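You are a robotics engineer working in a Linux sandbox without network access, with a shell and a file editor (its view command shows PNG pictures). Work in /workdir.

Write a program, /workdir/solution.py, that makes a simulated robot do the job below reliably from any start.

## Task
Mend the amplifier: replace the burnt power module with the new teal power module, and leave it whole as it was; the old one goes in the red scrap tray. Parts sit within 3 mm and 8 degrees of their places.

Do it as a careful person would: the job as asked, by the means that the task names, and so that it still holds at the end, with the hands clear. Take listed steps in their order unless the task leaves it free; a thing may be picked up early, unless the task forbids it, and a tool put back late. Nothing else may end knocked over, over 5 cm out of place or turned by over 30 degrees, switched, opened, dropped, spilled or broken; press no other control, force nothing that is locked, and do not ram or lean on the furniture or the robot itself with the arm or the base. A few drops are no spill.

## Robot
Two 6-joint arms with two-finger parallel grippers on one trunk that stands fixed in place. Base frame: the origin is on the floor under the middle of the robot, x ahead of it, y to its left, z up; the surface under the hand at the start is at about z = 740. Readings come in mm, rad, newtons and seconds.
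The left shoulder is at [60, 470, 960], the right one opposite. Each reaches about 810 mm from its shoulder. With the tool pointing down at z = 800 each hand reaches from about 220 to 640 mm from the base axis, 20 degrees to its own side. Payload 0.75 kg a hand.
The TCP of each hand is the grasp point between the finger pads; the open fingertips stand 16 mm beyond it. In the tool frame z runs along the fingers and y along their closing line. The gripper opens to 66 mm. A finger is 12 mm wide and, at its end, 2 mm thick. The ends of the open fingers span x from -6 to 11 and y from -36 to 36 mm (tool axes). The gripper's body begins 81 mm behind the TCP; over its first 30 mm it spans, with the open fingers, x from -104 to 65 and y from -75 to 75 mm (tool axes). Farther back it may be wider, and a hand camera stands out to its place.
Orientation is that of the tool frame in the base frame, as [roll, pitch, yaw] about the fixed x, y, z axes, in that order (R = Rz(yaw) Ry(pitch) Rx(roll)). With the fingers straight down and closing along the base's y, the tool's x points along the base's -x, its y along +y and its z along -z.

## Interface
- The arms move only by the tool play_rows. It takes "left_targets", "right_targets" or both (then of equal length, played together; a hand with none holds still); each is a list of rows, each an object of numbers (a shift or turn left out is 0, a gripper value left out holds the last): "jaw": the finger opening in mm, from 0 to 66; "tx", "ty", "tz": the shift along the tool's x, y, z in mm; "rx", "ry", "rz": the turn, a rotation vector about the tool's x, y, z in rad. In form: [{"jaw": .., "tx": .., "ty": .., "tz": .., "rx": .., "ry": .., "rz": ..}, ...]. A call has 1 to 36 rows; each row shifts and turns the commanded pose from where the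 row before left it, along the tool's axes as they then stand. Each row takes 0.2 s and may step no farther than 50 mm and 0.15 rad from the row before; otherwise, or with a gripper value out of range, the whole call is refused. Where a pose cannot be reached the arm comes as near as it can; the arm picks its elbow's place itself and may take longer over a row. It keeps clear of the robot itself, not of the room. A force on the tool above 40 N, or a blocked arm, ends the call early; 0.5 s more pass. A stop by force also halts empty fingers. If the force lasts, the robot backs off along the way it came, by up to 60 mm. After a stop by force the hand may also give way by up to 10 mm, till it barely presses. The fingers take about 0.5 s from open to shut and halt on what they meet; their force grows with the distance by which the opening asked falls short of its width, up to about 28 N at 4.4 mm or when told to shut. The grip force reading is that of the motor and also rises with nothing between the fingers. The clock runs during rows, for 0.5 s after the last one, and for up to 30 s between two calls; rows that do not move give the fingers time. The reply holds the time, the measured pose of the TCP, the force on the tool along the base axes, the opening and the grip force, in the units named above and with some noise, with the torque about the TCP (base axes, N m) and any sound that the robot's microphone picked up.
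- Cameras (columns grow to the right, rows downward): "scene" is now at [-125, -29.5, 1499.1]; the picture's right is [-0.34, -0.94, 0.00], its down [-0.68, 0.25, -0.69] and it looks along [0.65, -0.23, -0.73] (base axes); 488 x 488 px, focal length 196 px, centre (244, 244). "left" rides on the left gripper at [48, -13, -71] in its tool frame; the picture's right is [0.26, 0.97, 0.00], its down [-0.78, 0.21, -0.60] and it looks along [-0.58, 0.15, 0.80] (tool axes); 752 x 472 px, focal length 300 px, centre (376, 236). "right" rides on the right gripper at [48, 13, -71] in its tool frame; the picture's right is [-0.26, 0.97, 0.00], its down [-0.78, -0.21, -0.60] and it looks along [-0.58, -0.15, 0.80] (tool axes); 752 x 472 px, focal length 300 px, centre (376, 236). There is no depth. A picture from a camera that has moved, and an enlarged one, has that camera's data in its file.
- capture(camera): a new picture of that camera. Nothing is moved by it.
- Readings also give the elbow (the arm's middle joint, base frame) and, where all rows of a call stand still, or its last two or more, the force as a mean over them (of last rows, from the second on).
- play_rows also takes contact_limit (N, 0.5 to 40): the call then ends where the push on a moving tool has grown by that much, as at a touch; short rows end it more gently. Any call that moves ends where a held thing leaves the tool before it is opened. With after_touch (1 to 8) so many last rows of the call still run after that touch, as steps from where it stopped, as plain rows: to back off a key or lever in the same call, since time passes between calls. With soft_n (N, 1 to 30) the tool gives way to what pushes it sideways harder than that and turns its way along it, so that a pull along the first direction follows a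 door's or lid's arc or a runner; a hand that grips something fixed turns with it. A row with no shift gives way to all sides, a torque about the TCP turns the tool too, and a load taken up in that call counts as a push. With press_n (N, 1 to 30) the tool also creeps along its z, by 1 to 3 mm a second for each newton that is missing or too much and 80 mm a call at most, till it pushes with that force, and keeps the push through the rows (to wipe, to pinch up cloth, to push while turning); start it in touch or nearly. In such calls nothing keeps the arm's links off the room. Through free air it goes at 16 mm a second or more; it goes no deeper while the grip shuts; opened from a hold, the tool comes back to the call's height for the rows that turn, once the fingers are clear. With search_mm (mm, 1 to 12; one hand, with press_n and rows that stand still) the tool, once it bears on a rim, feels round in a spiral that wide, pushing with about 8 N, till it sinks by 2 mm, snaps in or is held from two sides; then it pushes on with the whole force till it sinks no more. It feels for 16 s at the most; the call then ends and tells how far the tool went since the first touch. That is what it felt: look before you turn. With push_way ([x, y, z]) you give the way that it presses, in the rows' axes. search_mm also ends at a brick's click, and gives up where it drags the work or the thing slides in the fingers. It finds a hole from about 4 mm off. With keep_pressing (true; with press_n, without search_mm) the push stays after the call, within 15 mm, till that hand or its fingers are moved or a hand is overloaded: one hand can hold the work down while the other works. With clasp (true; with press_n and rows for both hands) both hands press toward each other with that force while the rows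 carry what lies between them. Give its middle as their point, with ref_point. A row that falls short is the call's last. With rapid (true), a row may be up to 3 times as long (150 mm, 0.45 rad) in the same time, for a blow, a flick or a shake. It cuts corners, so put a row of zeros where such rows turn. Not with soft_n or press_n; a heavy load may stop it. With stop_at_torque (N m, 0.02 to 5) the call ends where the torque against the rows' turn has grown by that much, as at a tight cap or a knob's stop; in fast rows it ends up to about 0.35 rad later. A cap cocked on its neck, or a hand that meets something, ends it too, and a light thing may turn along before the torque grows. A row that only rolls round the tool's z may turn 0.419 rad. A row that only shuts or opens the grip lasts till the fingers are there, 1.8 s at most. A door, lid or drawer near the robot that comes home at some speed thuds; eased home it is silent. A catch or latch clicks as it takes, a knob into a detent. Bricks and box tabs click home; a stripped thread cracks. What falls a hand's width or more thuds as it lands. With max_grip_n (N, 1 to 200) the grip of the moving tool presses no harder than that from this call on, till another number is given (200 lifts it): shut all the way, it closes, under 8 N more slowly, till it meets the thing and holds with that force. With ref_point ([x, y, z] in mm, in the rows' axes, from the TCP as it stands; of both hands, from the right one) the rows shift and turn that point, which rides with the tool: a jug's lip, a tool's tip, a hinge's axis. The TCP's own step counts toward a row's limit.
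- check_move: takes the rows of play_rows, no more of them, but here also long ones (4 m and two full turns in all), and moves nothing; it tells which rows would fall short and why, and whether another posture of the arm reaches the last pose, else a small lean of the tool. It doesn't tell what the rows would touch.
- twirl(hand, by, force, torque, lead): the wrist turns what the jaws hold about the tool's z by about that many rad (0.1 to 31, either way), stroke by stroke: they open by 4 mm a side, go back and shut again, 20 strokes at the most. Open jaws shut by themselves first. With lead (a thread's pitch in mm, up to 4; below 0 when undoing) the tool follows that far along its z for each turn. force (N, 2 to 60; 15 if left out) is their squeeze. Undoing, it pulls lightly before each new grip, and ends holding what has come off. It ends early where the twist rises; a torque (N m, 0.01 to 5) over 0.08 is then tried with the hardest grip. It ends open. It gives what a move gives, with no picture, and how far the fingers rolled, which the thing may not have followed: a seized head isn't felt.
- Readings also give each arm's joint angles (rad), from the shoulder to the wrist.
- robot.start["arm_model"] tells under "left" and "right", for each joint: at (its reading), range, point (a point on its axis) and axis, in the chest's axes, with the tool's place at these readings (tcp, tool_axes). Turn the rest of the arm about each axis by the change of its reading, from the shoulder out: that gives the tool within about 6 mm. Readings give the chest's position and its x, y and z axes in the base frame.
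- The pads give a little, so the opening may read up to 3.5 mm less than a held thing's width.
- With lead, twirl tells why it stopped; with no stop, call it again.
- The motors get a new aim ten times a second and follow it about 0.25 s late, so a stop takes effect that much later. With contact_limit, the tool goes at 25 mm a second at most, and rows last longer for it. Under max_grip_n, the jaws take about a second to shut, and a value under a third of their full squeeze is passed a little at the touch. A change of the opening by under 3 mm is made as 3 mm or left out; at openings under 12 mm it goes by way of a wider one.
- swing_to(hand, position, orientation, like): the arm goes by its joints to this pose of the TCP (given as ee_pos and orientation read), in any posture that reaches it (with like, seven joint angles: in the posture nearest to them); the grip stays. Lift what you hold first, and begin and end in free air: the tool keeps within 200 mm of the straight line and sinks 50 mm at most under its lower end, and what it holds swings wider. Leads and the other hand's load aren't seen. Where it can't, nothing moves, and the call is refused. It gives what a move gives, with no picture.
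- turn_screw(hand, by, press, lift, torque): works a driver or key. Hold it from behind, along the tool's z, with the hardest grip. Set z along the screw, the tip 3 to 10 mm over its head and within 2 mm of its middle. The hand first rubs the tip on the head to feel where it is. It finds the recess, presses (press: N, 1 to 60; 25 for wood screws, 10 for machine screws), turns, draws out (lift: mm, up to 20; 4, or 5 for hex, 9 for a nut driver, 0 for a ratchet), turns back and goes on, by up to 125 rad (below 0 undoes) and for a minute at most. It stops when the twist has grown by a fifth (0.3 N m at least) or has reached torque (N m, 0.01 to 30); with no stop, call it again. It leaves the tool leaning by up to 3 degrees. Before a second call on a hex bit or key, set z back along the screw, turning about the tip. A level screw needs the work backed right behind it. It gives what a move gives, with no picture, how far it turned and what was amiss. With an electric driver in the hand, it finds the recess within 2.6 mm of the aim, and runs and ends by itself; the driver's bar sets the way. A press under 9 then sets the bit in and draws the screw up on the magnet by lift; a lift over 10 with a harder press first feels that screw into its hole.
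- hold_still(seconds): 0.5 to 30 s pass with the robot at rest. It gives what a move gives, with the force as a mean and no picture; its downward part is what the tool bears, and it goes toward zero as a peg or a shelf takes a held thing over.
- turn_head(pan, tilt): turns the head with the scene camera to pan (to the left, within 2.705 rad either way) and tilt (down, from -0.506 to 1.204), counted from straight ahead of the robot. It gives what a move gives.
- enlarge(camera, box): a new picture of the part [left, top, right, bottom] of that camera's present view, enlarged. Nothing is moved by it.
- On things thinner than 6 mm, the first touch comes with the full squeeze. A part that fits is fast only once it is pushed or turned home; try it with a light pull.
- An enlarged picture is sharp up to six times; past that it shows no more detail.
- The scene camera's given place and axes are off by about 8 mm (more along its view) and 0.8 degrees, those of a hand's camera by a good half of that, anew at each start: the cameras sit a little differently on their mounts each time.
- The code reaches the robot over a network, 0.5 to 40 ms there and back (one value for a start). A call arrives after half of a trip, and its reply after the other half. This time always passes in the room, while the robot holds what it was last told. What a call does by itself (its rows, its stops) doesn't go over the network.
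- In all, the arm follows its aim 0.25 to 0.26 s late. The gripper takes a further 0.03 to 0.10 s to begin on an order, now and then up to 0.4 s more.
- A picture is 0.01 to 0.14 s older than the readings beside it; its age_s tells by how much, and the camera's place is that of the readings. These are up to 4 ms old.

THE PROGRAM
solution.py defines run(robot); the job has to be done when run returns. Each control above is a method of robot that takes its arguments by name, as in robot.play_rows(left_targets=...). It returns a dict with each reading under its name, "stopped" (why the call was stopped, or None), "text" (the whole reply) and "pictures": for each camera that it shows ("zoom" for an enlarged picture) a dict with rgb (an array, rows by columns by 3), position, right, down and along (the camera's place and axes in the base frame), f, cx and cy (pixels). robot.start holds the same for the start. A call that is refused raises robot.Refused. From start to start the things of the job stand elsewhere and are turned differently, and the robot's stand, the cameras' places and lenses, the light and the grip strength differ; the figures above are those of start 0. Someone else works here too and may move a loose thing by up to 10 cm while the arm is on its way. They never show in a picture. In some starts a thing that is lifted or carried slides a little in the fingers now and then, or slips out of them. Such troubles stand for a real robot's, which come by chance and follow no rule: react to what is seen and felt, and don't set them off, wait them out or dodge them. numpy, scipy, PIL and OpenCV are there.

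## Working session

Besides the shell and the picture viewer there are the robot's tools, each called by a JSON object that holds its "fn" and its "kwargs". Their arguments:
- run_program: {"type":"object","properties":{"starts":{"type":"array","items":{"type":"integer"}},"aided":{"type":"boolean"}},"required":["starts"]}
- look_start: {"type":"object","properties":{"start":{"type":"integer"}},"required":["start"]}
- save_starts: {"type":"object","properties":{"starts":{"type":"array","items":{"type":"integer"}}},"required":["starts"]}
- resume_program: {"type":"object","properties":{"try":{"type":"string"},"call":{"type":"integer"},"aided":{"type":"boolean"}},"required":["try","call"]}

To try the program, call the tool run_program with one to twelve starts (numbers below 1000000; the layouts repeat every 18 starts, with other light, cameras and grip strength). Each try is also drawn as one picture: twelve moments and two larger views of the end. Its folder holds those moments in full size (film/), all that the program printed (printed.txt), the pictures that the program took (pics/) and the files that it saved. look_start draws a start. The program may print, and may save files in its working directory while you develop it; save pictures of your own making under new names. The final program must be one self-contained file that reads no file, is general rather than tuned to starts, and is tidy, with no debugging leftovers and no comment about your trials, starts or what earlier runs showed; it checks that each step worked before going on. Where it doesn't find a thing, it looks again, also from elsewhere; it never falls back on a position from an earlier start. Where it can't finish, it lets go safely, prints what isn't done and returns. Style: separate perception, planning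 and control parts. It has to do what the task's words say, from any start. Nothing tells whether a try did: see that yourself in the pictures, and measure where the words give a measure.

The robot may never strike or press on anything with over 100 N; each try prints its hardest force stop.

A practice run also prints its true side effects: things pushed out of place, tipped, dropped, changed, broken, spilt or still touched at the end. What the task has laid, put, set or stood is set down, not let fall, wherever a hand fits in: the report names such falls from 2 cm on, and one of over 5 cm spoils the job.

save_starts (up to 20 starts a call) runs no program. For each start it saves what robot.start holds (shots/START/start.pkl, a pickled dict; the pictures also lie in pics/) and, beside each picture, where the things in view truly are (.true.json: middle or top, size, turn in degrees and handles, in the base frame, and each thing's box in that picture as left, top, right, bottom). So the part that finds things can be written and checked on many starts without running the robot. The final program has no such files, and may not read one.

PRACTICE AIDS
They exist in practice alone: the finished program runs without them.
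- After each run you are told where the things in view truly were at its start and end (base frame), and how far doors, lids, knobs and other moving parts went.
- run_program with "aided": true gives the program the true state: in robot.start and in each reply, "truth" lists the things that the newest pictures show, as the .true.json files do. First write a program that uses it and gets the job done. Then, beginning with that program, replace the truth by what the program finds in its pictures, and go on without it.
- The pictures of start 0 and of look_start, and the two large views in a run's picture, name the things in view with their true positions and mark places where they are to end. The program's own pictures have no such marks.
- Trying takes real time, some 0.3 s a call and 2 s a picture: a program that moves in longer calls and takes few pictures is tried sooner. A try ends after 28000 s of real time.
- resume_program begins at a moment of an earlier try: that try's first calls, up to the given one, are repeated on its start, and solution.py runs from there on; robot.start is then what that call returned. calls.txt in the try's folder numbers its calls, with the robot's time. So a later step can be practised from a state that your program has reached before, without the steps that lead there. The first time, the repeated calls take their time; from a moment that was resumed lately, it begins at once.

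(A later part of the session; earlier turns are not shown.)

View /workdir/tmp/m.png

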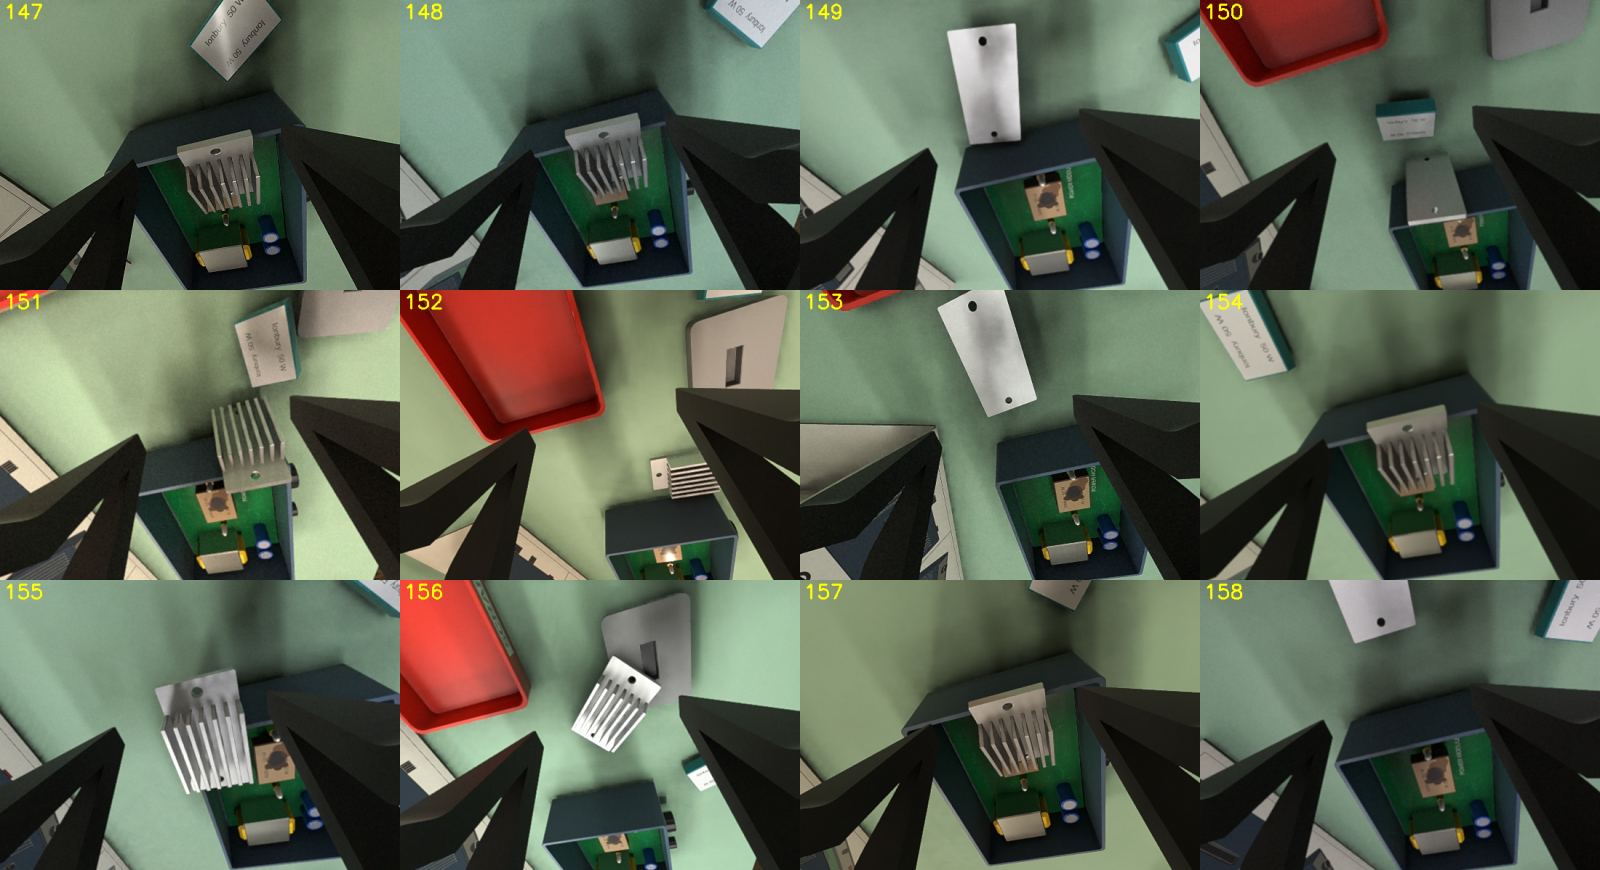

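{"fn": "run_program", "kwargs": {"starts": [159,160,161,162,163,164,165,166,167,168], "aided": true}}

```text
start 159: the program ran to its end; ended at 162 s after 135 calls; force stops 0; side effects: none; picture: runs/042_start159/film.png
truly, at the start (base frame, mm): teal power module middle [414.0, -169.0, 750.0], turned 97.0 degrees; amplifier lid middle [455.0, -30.0, 810.0], turned -90.0 degrees; red scrap tray top [525.0, -300.0, 744.0], turned -90.0 degrees; amplifier middle [449.0, -30.0, 770.0], turned -90.0 degrees; module carrier middle [385.0, -245.0, 746.0], turned -90.0 degrees; leaflet middle [664.0, 15.0, 873.0], turned -82.0 degrees; red scrap tray middle [525.0, -300.0, 753.0], turned -90.0 degrees
truly, at the end (base frame, mm): teal power module middle [422.0, -144.0, 750.0], turned 95.0 degrees; heat sink middle [559.0, -463.0, 750.0], turned -90.0 degrees; amplifier lid middle [368.0, -474.0, 756.0], turned -91.0 degrees; burnt power module middle [455.0, -58.0, 762.0], turned -90.0 degrees; red scrap tray top [525.0, -300.0, 744.0], turned -90.0 degrees; module carrier middle [385.0, -245.0, 746.0], turned -90.0 degrees; red scrap tray middle [525.0, -300.0, 753.0], turned -90.0 degrees; amplifier middle [449.0, -30.0, 770.0], turned -90.0 degrees

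start 160: the program ran to its end; ended at 192 s after 157 calls; force stops 0; side effects: none; picture: runs/042_start160/film.png
truly, at the start (base frame, mm): teal power module middle [456.0, -140.0, 750.0], turned -131.0 degrees; amplifier lid middle [355.0, -30.0, 810.0], turned -90.0 degrees; red scrap tray top [425.0, -300.0, 744.0], turned -90.0 degrees; amplifier middle [349.0, -30.0, 770.0], turned -90.0 degrees; red scrap tray middle [425.0, -300.0, 753.0], turned -90.0 degrees; module carrier middle [285.0, -245.0, 746.0], turned -90.0 degrees; leaflet middle [665.0, -119.0, 873.0], turned -102.0 degrees
truly, at the end (base frame, mm): teal power module middle [486.0, -78.0, 750.0], turned -120.0 degrees; heat sink middle [552.0, -466.0, 750.0], turned -89.0 degrees; amplifier lid middle [371.0, -499.0, 756.0], turned -179.0 degrees; burnt power module middle [355.0, -58.0, 762.0], turned -90.0 degrees; red scrap tray top [425.0, -300.0, 744.0], turned -90.0 degrees; red scrap tray middle [425.0, -300.0, 753.0], turned -90.0 degrees; module carrier middle [285.0, -245.0, 746.0], turned -90.0 degrees; amplifier middle [349.0, -30.0, 770.0], turned -90.0 degrees
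fit the new module: the new module is no longer seen where it was
fit the new module: the new module is hemmed in

start 161: the program ran to its end; ended at 166 s after 141 calls; force stops 0; side effects: none; picture: runs/042_start161/film.png
truly, at the start (base frame, mm): teal power module middle [328.0, -133.0, 750.0], turned 131.0 degrees; amplifier lid middle [455.0, -30.0, 810.0], turned -90.0 degrees; red scrap tray top [494.0, -211.0, 744.0], turned 170.0 degrees; amplifier middle [449.0, -30.0, 770.0], turned -90.0 degrees; module carrier middle [385.0, -245.0, 746.0], turned -90.0 degrees; red scrap tray middle [494.0, -211.0, 753.0], turned 170.0 degrees; leaflet middle [737.0, 65.0, 873.0], turned -71.0 degrees
truly, at the end (base frame, mm): teal power module middle [269.0, -223.0, 750.0], turned -116.0 degrees; heat sink middle [559.0, -434.0, 750.0], turned -91.0 degrees; amplifier lid middle [439.0, -425.0, 756.0], turned -91.0 degrees; burnt power module middle [456.0, -58.0, 762.0], turned -90.0 degrees; red scrap tray top [494.0, -211.0, 744.0], turned 170.0 degrees; module carrier middle [385.0, -245.0, 746.0], turned -90.0 degrees; red scrap tray middle [494.0, -211.0, 753.0], turned 170.0 degrees; amplifier middle [450.0, -30.0, 770.0], turned -90.0 degrees

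start 162: the program ran to its end; ended at 164 s after 126 calls; force stops 0; side effects: none; picture: runs/042_start162/film.png
truly, at the start (base frame, mm): teal power module middle [320.0, -119.0, 750.0], turned 3.0 degrees; amplifier lid middle [455.0, -30.0, 810.0], turned -90.0 degrees; red scrap tray top [525.0, -300.0, 744.0], turned -90.0 degrees; amplifier middle [449.0, -30.0, 770.0], turned -90.0 degrees; module carrier middle [385.0, -245.0, 746.0], turned -90.0 degrees; red scrap tray middle [525.0, -300.0, 753.0], turned -90.0 degrees
truly, at the end (base frame, mm): teal power module middle [344.0, -112.0, 750.0], turned 20.0 degrees; heat sink middle [372.0, -364.0, 750.0], turned 180.0 degrees; amplifier lid middle [491.0, -494.0, 756.0], turned 180.0 degrees; burnt power module middle [455.0, -59.0, 762.0], turned -90.0 degrees; red scrap tray top [525.0, -300.0, 744.0], turned -90.0 degrees; module carrier middle [385.0, -245.0, 746.0], turned -90.0 degrees; red scrap tray middle [525.0, -300.0, 753.0], turned -90.0 degrees; amplifier middle [449.0, -31.0, 770.0], turned -90.0 degrees

start 163: the program ran to its end; ended at 176 s after 133 calls; force stops 0; side effects: none; picture: runs/042_start163/film.png
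truly, at the start (base frame, mm): teal power module middle [531.0, -175.0, 750.0], turned 20.0 degrees; amplifier lid middle [455.0, -30.0, 810.0], turned -90.0 degrees; red scrap tray top [525.0, -300.0, 744.0], turned -90.0 degrees; module carrier middle [385.0, -245.0, 746.0], turned -90.0 degrees; amplifier middle [449.0, -30.0, 770.0], turned -90.0 degrees; red scrap tray middle [525.0, -300.0, 753.0], turned -90.0 degrees
truly, at the end (base frame, mm): teal power module middle [515.0, -222.0, 756.0], turned -5.0 degrees; heat sink middle [527.0, -471.0, 750.0], turned -90.0 degrees; amplifier lid middle [386.0, -490.0, 756.0], turned -90.0 degrees; burnt power module middle [455.0, -58.0, 762.0], turned -90.0 degrees; red scrap tray top [525.0, -300.0, 744.0], turned -90.0 degrees; module carrier middle [385.0, -245.0, 746.0], turned -90.0 degrees; red scrap tray middle [525.0, -300.0, 753.0], turned -90.0 degrees; amplifier middle [449.0, -30.0, 770.0], turned -90.0 degrees

start 164: the program ran to its end; ended at 151 s after 125 calls; force stops 0; side effects: none; picture: runs/042_start164/film.png
truly, at the start (base frame, mm): teal power module middle [420.0, -188.0, 750.0], turned -107.0 degrees; amplifier lid middle [405.0, -30.0, 810.0], turned -90.0 degrees; red scrap tray top [475.0, -300.0, 744.0], turned -90.0 degrees; amplifier middle [399.0, -30.0, 770.0], turned -90.0 degrees; module carrier middle [335.0, -245.0, 746.0], turned -90.0 degrees; red scrap tray middle [475.0, -300.0, 753.0], turned -90.0 degrees; leaflet middle [655.0, -100.0, 873.0], turned -91.0 degrees
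truly, at the end (base frame, mm): teal power module middle [433.0, -87.0, 766.0], turned -92.0 degrees; heat sink middle [495.0, -466.0, 750.0], turned -88.0 degrees; amplifier lid middle [343.0, -480.0, 756.0], turned -89.0 degrees; burnt power module middle [405.0, -58.0, 762.0], turned -90.0 degrees; red scrap tray top [475.0, -300.0, 744.0], turned -90.0 degrees; module carrier middle [335.0, -245.0, 746.0], turned -90.0 degrees; red scrap tray middle [475.0, -300.0, 753.0], turned -90.0 degrees; amplifier middle [399.0, -30.0, 770.0], turned -90.0 degrees

start 165: the program ran to its end; ended at 200 s after 173 calls; force stops 0; side effects: none; picture: runs/042_start165/film.png
truly, at the start (base frame, mm): teal power module middle [419.0, -162.0, 750.0], turned -146.0 degrees; amplifier lid middle [455.0, -30.0, 810.0], turned -90.0 degrees; red scrap tray top [525.0, -300.0, 744.0], turned -90.0 degrees; amplifier middle [449.0, -30.0, 770.0], turned -90.0 degrees; module carrier middle [385.0, -245.0, 746.0], turned -90.0 degrees; red scrap tray middle [525.0, -300.0, 753.0], turned -90.0 degrees; leaflet middle [750.0, -112.0, 873.0], turned -75.0 degrees
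truly, at the end (base frame, mm): teal power module middle [491.0, -74.0, 760.0], turned -103.0 degrees; heat sink middle [553.0, -453.0, 750.0], turned -91.0 degrees; amplifier lid middle [372.0, -479.0, 756.0], turned -91.0 degrees; burnt power module middle [456.0, -57.0, 762.0], turned -90.0 degrees; red scrap tray top [525.0, -300.0, 744.0], turned -90.0 degrees; module carrier middle [385.0, -245.0, 746.0], turned -90.0 degrees; red scrap tray middle [525.0, -300.0, 753.0], turned -90.0 degrees; amplifier middle [450.0, -29.0, 770.0], turned -90.0 degrees
take off the heat sink: stopped in row 7 (right hand): the held thing left the tool; the commanded pose is now the measured one

start 166: the program ran to its end; ended at 246 s after 159 calls; force stops 0; side effects: none; picture: runs/042_start166/film.png
truly, at the start (base frame, mm): teal power module middle [288.0, -157.0, 750.0], turned 135.0 degrees; amplifier lid middle [405.0, -30.0, 810.0], turned -90.0 degrees; red scrap tray top [475.0, -300.0, 744.0], turned -90.0 degrees; amplifier middle [399.0, -30.0, 770.0], turned -90.0 degrees; red scrap tray middle [475.0, -300.0, 753.0], turned -90.0 degrees; module carrier middle [335.0, -245.0, 746.0], turned -90.0 degrees; leaflet middle [685.0, -87.0, 873.0], turned -94.0 degrees
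truly, at the end (base frame, mm): teal power module middle [405.0, -55.0, 782.0], turned 87.0 degrees; heat sink middle [475.0, -476.0, 750.0], turned -90.0 degrees; amplifier lid middle [334.0, -495.0, 756.0], turned -90.0 degrees; burnt power module middle [406.0, -56.0, 762.0], turned -90.0 degrees; red scrap tray top [475.0, -300.0, 744.0], turned -90.0 degrees; module carrier middle [335.0, -245.0, 746.0], turned -90.0 degrees; red scrap tray middle [475.0, -300.0, 753.0], turned -90.0 degrees; amplifier middle [400.0, -29.0, 770.0], turned -90.0 degrees
fit the new module: the new module is no longer seen where it was

start 167: the program ran to its end; ended at 154 s after 127 calls; force stops 0; side effects: none; picture: runs/042_start167/film.png
truly, at the start (base frame, mm): teal power module middle [283.0, -154.0, 750.0], turned 26.0 degrees; amplifier lid middle [405.0, -30.0, 810.0], turned -90.0 degrees; red scrap tray top [475.0, -300.0, 744.0], turned -90.0 degrees; amplifier middle [399.0, -30.0, 770.0], turned -90.0 degrees; module carrier middle [335.0, -245.0, 746.0], turned -90.0 degrees; red scrap tray middle [475.0, -300.0, 753.0], turned -90.0 degrees; leaflet middle [703.0, -77.0, 873.0], turned -79.0 degrees
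truly, at the end (base frame, mm): heat sink middle [464.0, -472.0, 750.0], turned -90.0 degrees; amplifier lid middle [326.0, -481.0, 756.0], turned -90.0 degrees; burnt power module middle [405.0, -58.0, 762.0], turned -90.0 degrees; red scrap tray top [475.0, -300.0, 744.0], turned -90.0 degrees; module carrier middle [335.0, -245.0, 746.0], turned -90.0 degrees; red scrap tray middle [475.0, -300.0, 753.0], turned -90.0 degrees; amplifier middle [399.0, -30.0, 770.0], turned -90.0 degrees

start 168: the program ran to its end; ended at 159 s after 126 calls; force stops 0; side effects: none; picture: runs/042_start168/film.png
truly, at the start (base frame, mm): teal power module middle [428.0, -198.0, 750.0], turned -10.0 degrees; amplifier lid middle [405.0, -30.0, 810.0], turned -90.0 degrees; red scrap tray top [475.0, -300.0, 744.0], turned -90.0 degrees; amplifier middle [399.0, -30.0, 770.0], turned -90.0 degrees; module carrier middle [335.0, -245.0, 746.0], turned -90.0 degrees; red scrap tray middle [475.0, -300.0, 753.0], turned -90.0 degrees
truly, at the end (base frame, mm): teal power module middle [429.0, -103.0, 774.0], turned 13.0 degrees; heat sink middle [463.0, -475.0, 750.0], turned -91.0 degrees; amplifier lid middle [322.0, -493.0, 756.0], turned -91.0 degrees; burnt power module middle [405.0, -58.0, 762.0], turned -90.0 degrees; red scrap tray top [475.0, -300.0, 744.0], turned -90.0 degrees; module carrier middle [335.0, -245.0, 746.0], turned -90.0 degrees; red scrap tray middle [475.0, -300.0, 753.0], turned -90.0 degrees; amplifier middle [399.0, -30.0, 770.0], turned -90.0 degrees
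```

```bash
cd /workdir && wc -l src/* && ls runs | tail -5 && cat build.py
```

```text
   15 src/00_head.py
  104 src/10_geometry.py
  257 src/20_edges.py
  135 src/30_shapes.py
   89 src/35_things.py
  192 src/40_view.py
   92 src/45_cameras.py
   51 src/50_chain.py
   71 src/52_room.py
  168 src/54_plans.py
  164 src/60_arm.py
  196 src/70_hand.py
  315 src/80_job.py
 1849 total
042_start164
042_start165
042_start166
042_start167
042_start168
import glob,sys,os
src=''.join(open(f).read().rstrip('\n')+'\n\n\n' for f in sorted(glob.glob('/workdir/src/*.py'))).rstrip('\n')+'\n'
if 'clean' not in sys.argv:
    if os.environ.get('EXTRA'): src+=open(os.environ['EXTRA']).read()
    src+=open('/workdir/dev/harness.py').read()
    if len(sys.argv)>2: src+=f'\nRESUME=("/workdir/runs/{sys.argv[1]}",{sys.argv[2]})\n'
open('/workdir/solution.py','w').write(src)
```

```bash
cd /workdir && cat src/00_head* src/10_* src/20_*
```

```text
"""Mends the amplifier: lid and heat sink off, burnt module into the scrap tray, new module in,
heat sink and lid back on. The right hand does the work; the left holds the case down."""
import collections
import contextlib
import dataclasses
import functools
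import itertools

import cv2
import numpy as np
from scipy.optimize import least_squares
from scipy.spatial import ConvexHull
from scipy.spatial.transform import Rotation


# ---------------------------------------------------------------------------
# Geometry helpers (mm and rad; a pose is a 4 x 4 matrix)
# ---------------------------------------------------------------------------

EX, EY, EZ = np.eye(3)


def unit(v):
    v = np.asarray(v, float)
    return v / np.maximum(np.linalg.norm(v, axis=-1, keepdims=True), 1e-9)


def pose(shift=(0, 0, 0), turn=(0, 0, 0)):
    """The pose with this shift and this rotation vector."""
    out = np.eye(4)
    out[:3, :3] = cv2.Rodrigues(np.asarray(turn, float))[0]
    out[:3, 3] = shift
    return out


def flat(x, y, z, yaw=0.0):
    return pose((x, y, z), (0, 0, yaw))


def inverse(t):
    out = np.eye(4)
    out[:3, :3] = t[:3, :3].T
    out[:3, 3] = -t[:3, :3].T @ t[:3, 3]
    return out


def carry(t, points):
    return np.asarray(points, float) @ t[:3, :3].T + t[:3, 3]


def turn_of(t):
    return Rotation.from_matrix(t[:3, :3]).as_rotvec()


def six(t):
    return np.r_[t[:3, 3], turn_of(t)]


def gap(goal, now):
    """Shift and turn from one pose to another, along the outer frame's axes."""
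    return np.r_[goal[:3, 3] - now[:3, 3], turn_of(goal @ inverse(now))]


def yaw_of(t):
    return float(np.arctan2(t[1, 0] - t[0, 1], t[0, 0] + t[1, 1]))


def tilt_of(t):
    return float(np.arccos(np.clip(t[2, 2], -1, 1)))


def level(t):
    return flat(*t[:3, 3], yaw_of(t))


def twins(t):
    """The two poses that look alike for a thing that fits either way round."""
    return t, t @ flat(0, 0, 0, np.pi)


def twin_near(t, other):
    return min(twins(t), key=lambda twin: np.linalg.norm(turn_of(inverse(other) @ twin)))


def is_near(t, other, mm, degrees):
    change = six(inverse(other) @ twin_near(t, other))
    return np.linalg.norm(change[:3]) < mm and np.linalg.norm(change[3:]) < np.radians(degrees)


def raised(t, by):
    return shifted(t, EZ * by)


def wrap(angle, period=2 * np.pi):
    return (angle + period / 2) % period - period / 2


def shifted(t, by):
    """The same pose, moved along the outer frame's axes."""
    out = t.copy()
    out[:3, 3] += by
    return out


def spread(shift_mm, turn_deg):
    """Six standard deviations of a pose."""
    return np.r_[np.broadcast_to(shift_mm, 3), np.radians(np.broadcast_to(turn_deg, 3))].astype(float)


def corners(low, high):
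    return np.array(list(itertools.product(*zip(low, high))), float)


def between(start, end, count):
    """Evenly spaced poses on the straight way from one pose to another, the last one included."""
    turn = turn_of(inverse(start) @ end)
    return [shifted(start @ pose(turn=turn * k / count), (end - start)[:3, 3] * k / count) for k in range(1, count + 1)]


# ---------------------------------------------------------------------------
# Perception: fitting edge models to pictures
# ---------------------------------------------------------------------------

BRIGHT = np.array([1, 1, 1]) / 3.0     # colour steps across an edge, on log(r, g, b)
BLUE = np.array([-0.5, -1.5, 2.0])
RED = np.array([1.0, -1.0, 0.0])
TEAL = np.array([-1.0, 0.5, 0.5])
GREY = np.array([1.5, -3.0, 1.5])
ANY = np.zeros(3)                      # a step either way


class Picture:
    """One camera picture with its lens data."""

    def __init__(self, data):
        self.rgb = np.asarray(data["rgb"])
        self.f, self.centre = float(data["f"]), np.array([data["cx"], data["cy"]], float)
        self.size = np.array(self.rgb.shape[1::-1])
        self.pose = np.eye(4)
        axes = np.column_stack([data["right"], data["down"], data["along"]])
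        self.pose[:3, :3] = Rotation.from_matrix(axes).as_matrix()
        self.pose[:3, 3] = data["position"]
        self.plain = self.rgb.astype(np.float32)
        self.log = np.log(self.plain + 20)
        self._blurred = {}

    def blurred(self, sigma):
        if sigma not in self._blurred:
            self._blurred[sigma] = cv2.GaussianBlur(self.log, (0, 0), sigma)
        return self._blurred[sigma]

    def project(self, points):
        return self.centre + self.f * points[..., :2] / np.maximum(points[..., 2:], 1.0)

    def rays(self, pixels):
        xy = (np.asarray(pixels, float) - self.centre) / self.f
        return np.concatenate([xy, np.ones_like(xy[..., :1])], -1)

    def inside(self, pixels, margin=3):
        return np.all((pixels > margin) & (pixels < self.size - margin), -1)


def sample(image, pixels):
    """The image's values at these places."""
    places = (pixels.reshape(-1, 2) - 0.5).astype(np.float32)
    count = len(places)
    places = np.resize(places, (count // 512 + 1, 512, 2))
    values = cv2.remap(image, places, None, cv2.INTER_LINEAR, borderMode=cv2.BORDER_REPLICATE)
    return values.reshape(-1, *image.shape[2:])[:count].reshape(*pixels.shape[:-1], *image.shape[2:])


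class Solid:
    """A convex body that hides what is behind it."""

    def __init__(self, points):
        self.points = np.asarray(points, float)
        self.planes = np.unique(ConvexHull(self.points).equations.round(6), axis=0)

    def hides(self, eye, points):
        at_eye = self.planes[:, :3] @ eye + self.planes[:, 3]
        rate = (points - eye) @ self.planes[:, :3].T
        cross = -at_eye / np.where(np.abs(rate) < 1e-9, 1e-9, rate)
        enter = np.where(rate <= -1e-9, cross, 0).max(1)
        leave = np.where(rate > -1e-9, cross, 1).min(1)
        return np.maximum(enter, 0) < np.minimum(leave, 1)


def block(low, high):
    return Solid(corners(low, high))


class Shape:
    """A thing as its visible edges: points, each with the edge's direction, the side on which
    its colour step falls, and the way that it has to face the camera, if any.
    Echoes are shifts after which many of the edges match again."""

    def __init__(self, step, echoes=()):
        self.step, self.echoes = step, echoes
        self.data = np.zeros((0, 5, 3))
        self.solids = []

    def _add(self, *columns):
        rows = np.stack(np.broadcast_arrays(*[np.asarray(c, float) for c in columns]), 1)
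        self.data = np.concatenate([self.data, rows])

    def line(self, a, b, side, colour, facing=(0, 0, 0)):
        a, b = np.asarray(a, float), np.asarray(b, float)
        count = max(2, round(np.linalg.norm(b - a) / self.step))
        self._add(a + np.outer((np.arange(count) + 0.5) / count, b - a), unit(b - a), side, colour, facing)

    def rectangle(self, half_x, half_y, z, colour, corner=1.0):
        for s in (-1, 1):
            self.line((s * half_x, corner - half_y, z), (s * half_x, half_y - corner, z), s * EX, colour)
            self.line((corner - half_x, s * half_y, z), (half_x - corner, s * half_y, z), s * EY, colour)

    def circle(self, middle, radius, colour):
        angles = np.linspace(0, 2 * np.pi, max(12, round(2 * np.pi * radius / self.step)), endpoint=False)
        out = np.column_stack([np.cos(angles), np.sin(angles), 0 * angles])
        self._add(middle + radius * out, np.cross(EZ, out), out, colour, (0, 0, 0))

    def visible(self, seen, screens=()):
        """The edge points in view when the thing has the pose `seen` in the camera's frame.
        Screens are (solids, pose in the camera's frame) of other things."""
        to_eye = unit(inverse(seen)[:3, 3] - self.data[:, 0])
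        keep = self._turned_to(to_eye) & (carry(seen, self.data[:, 0])[:, 2] > 15)
        rows, points = self.data[keep], (self.data[:, 0] + 0.6 * to_eye)[keep]
        hidden = np.zeros(len(rows), bool)
        for solids, at in [(self.solids, seen), *screens]:
            eye, there = inverse(at)[:3, 3], carry(inverse(at) @ seen, points)
            for solid in solids:
                hidden |= solid.hides(eye, there)
        return rows[~hidden]

    def _turned_to(self, to_eye):
        facing = self.data[:, 4]
        return (np.sum(facing * to_eye, 1) > 0.08) | ~facing.any(1)


class Outline(Shape):
    """Boxes with bevelled edges as their outlines, from whichever side they are seen."""

    def box(self, low, high, bevel, colour):
        insets = bevel * (1 - np.eye(3))
        faces = [corners(np.add(low, inset), np.subtract(high, inset)) for inset in insets]
        hull = ConvexHull(np.vstack(faces))
        for face, k in np.ndindex(hull.neighbors.shape):
            shown, hidden = hull.equations[[face, hull.neighbors[face, k]], :3]
            a, b = hull.points[np.delete(hull.simplices[face], k)]
            if shown @ hidden < 0.99 and np.linalg.norm(b - a) > 3:
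                self.line(a, b, hidden, colour, shown)
        self.solids.append(block(np.add(low, bevel), np.subtract(high, bevel)))

    def _turned_to(self, to_eye):
        return super()._turned_to(to_eye) & (np.sum(self.data[:, 2] * to_eye, 1) < 0)


def project_edges(picture, rows, turn, shift):
    """Places and normals in the picture (towards the falling side), for one pose or many."""
    points, along, side = (rows[:, k] @ np.swapaxes(turn, -1, -2) for k in range(3))
    points = points + shift[..., None, :]
    ray = points[..., :2] / np.maximum(points[..., 2:], 1.0)
    along, side = (v[..., :2] - ray * v[..., 2:] for v in (along, side))
    normal = unit(np.stack([-along[..., 1], along[..., 0]], -1))
    normal *= np.where(np.sum(normal * side, -1, keepdims=True) < 0, -1, 1)
    return points, picture.centre + picture.f * ray, normal


def step_strength(fall, colour):
    return np.where(colour.any(-1), np.sum(fall * colour, -1), np.abs(fall).max(-1) * 0.7)


def find_edges(picture, pixels, normal, colour, reach):
    """For each model point, how far along its normal the edge lies, and how clear that is."""
    pitch = max(0.5, reach / 12)
    gap = max(2, round(1.0 / pitch))
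    steps = np.arange(-round(reach / pitch) - gap - 2, round(reach / pitch) + gap + 3) * pitch
    tangent = normal[:, ::-1] * (1, -1)
    line = pixels[:, None] + steps[None, :, None] * normal[:, None]
    comb = np.stack([line + k * tangent[:, None] for k in (-2, 0, 2)])
    profile = sample(picture.log if pitch < 1 else picture.blurred(round(pitch)), comb).mean(0)
    strength = step_strength(profile[:, :-2 * gap] - profile[:, 2 * gap:], colour[:, None])
    offsets = steps[gap:-gap]
    peak = np.zeros(strength.shape, bool)
    peak[:, 2:-2] = (strength[:, 2:-2] >= strength[:, 1:-3]) & (strength[:, 2:-2] > strength[:, 3:-1])
    merit = np.tanh(strength / 0.35) * np.exp(-0.5 * (offsets / (0.7 * reach)) ** 2) * peak
    best = np.clip(merit.argmax(1), 2, len(offsets) - 3)
    index = np.arange(len(best))
    clear = np.clip((strength[index, best] - 0.03) / 0.12, 0, 1) * peak[index, best]
    if pitch >= 1:
        return offsets[best], clear
    profile = sample(picture.plain, comb).mean(0)
    fall = profile[:, :-2 * gap] - profile[:, 2 * gap:]
    near = best[:, None] + np.arange(-2, 3)
    height = np.sum(fall[index[:, None], near] * unit(fall[index, best])[:, None], -1)
    slope, bend = height @ (np.arange(-2, 3) / 10), height @ (np.array([2, -1, -2, -1, 2]) / 7)
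    return offsets[best] + pitch * np.clip(-slope / np.minimum(bend, -1e-3), -2, 2), clear


class Fit:
    """A pose in the camera's frame, the share of visible model points that lie on an edge, and their number."""

    def __init__(self, seen, share=0.0, count=0):
        self.seen, self.share, self.count = seen, float(share), count

    def merit(self):
        return self.share * np.sqrt(self.count)


def refine(views, seen, prior, sigma, screens=(), reaches=(12, 8, 5, 3, 3)):
    """Move the pose `seen` till the model lies on the pictures' edges.
    Views are (picture, shape), all taken from one place."""
    share, count = 0.0, 0
    for reach in reaches:
        found = []
        for picture, shape in views:
            rows = shape.visible(seen, screens)
            _, pixels, normal = project_edges(picture, rows, seen[:3, :3], seen[:3, 3])
            keep = picture.inside(pixels, reach + 2)
            if keep.any():
                offset, clear = find_edges(picture, pixels[keep], normal[keep], rows[keep, 3], reach)
                target = (pixels[keep] + offset[:, None] * normal[keep] - picture.centre) / picture.f
                found.append((rows[keep, 0], normal[keep], target, clear, np.full(len(clear), picture.f)))
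        if sum(len(part[0]) for part in found) < 12:
            return Fit(seen)
        local, normal, target, clear, focal = map(np.concatenate, zip(*found))
        for _ in range(4):
            points = carry(seen, local)
            ray = points[:, :2] / points[:, 2:]
            miss = focal * np.sum((target - ray) * normal, 1)
            pull = np.column_stack([normal, -np.sum(normal * ray, 1)]) * (focal / points[:, 2])[:, None] @ seen[:3, :3]
            jacobian = np.hstack([pull, np.cross(local, pull)])
            scale = reach / 4
            weight = clear / (1 + (miss / scale) ** 2) ** 2 / scale ** 2 * min(1.0, 100 / len(miss))
            step = np.linalg.solve(jacobian.T * weight @ jacobian + np.diag(sigma ** -2),
                                   jacobian.T @ (weight * miss) - six(inverse(prior) @ seen) / sigma ** 2)
            seen = seen @ pose(step[:3], step[3:])
        count = len(miss)
        share = np.mean(np.minimum(2 * clear, 1) * (np.abs(miss) < 1.3))
    return Fit(seen, share, count)


def coarse_scores(picture, rows, poses, blur):
    """How well each of many poses lies on the blurred picture's edges."""
    _, pixels, normal = project_edges(picture, rows, poses[:, :3, :3], poses[:, :3, 3])
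    image = picture.blurred(blur)
    fall = sample(image, pixels - 1.3 * blur * normal) - sample(image, pixels + 1.3 * blur * normal)
    return np.mean(np.tanh(step_strength(fall, rows[:, 3]) / 0.4) * picture.inside(pixels), 1)


def search(picture, shape, guesses, sigma, screens=(), blur=4, tries=6):
    """The best fit among many guessed poses, of which the first is the likeliest."""
    rows = shape.visible(guesses[0], screens)
    if len(rows) < 12:
        return Fit(guesses[0])
    rows = rows[np.linspace(0, len(rows) - 1, min(len(rows), 120)).astype(int)]
    scores = coarse_scores(picture, rows, guesses, blur)
    starts = [0, *np.argsort(-scores)[:tries]]
    reaches = (3 * blur, 2 * blur, 5, 3, 3)
    fits = [refine([(picture, shape)], guesses[k], guesses[k], sigma, screens, reaches) for k in starts]
    best = max(fits, key=Fit.merit)
    for echo in shape.echoes * 3:
        guess = best.seen @ pose(echo)
        best = max(best, refine([(picture, shape)], guess, guess, sigma, screens, (5, 3, 3)), key=Fit.merit)
    return best


def scatter(sigma, count):
    """Small random poses with this spread; the first is no change."""
    draws = np.random.default_rng(0).normal(size=(count, 6)) * sigma
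    draws[0] = 0
    out = np.tile(np.eye(4), (count, 1, 1))
    out[:, :3, :3] = Rotation.from_rotvec(draws[:, 3:]).as_matrix()
    out[:, :3, 3] = draws[:, :3]
    return out
```

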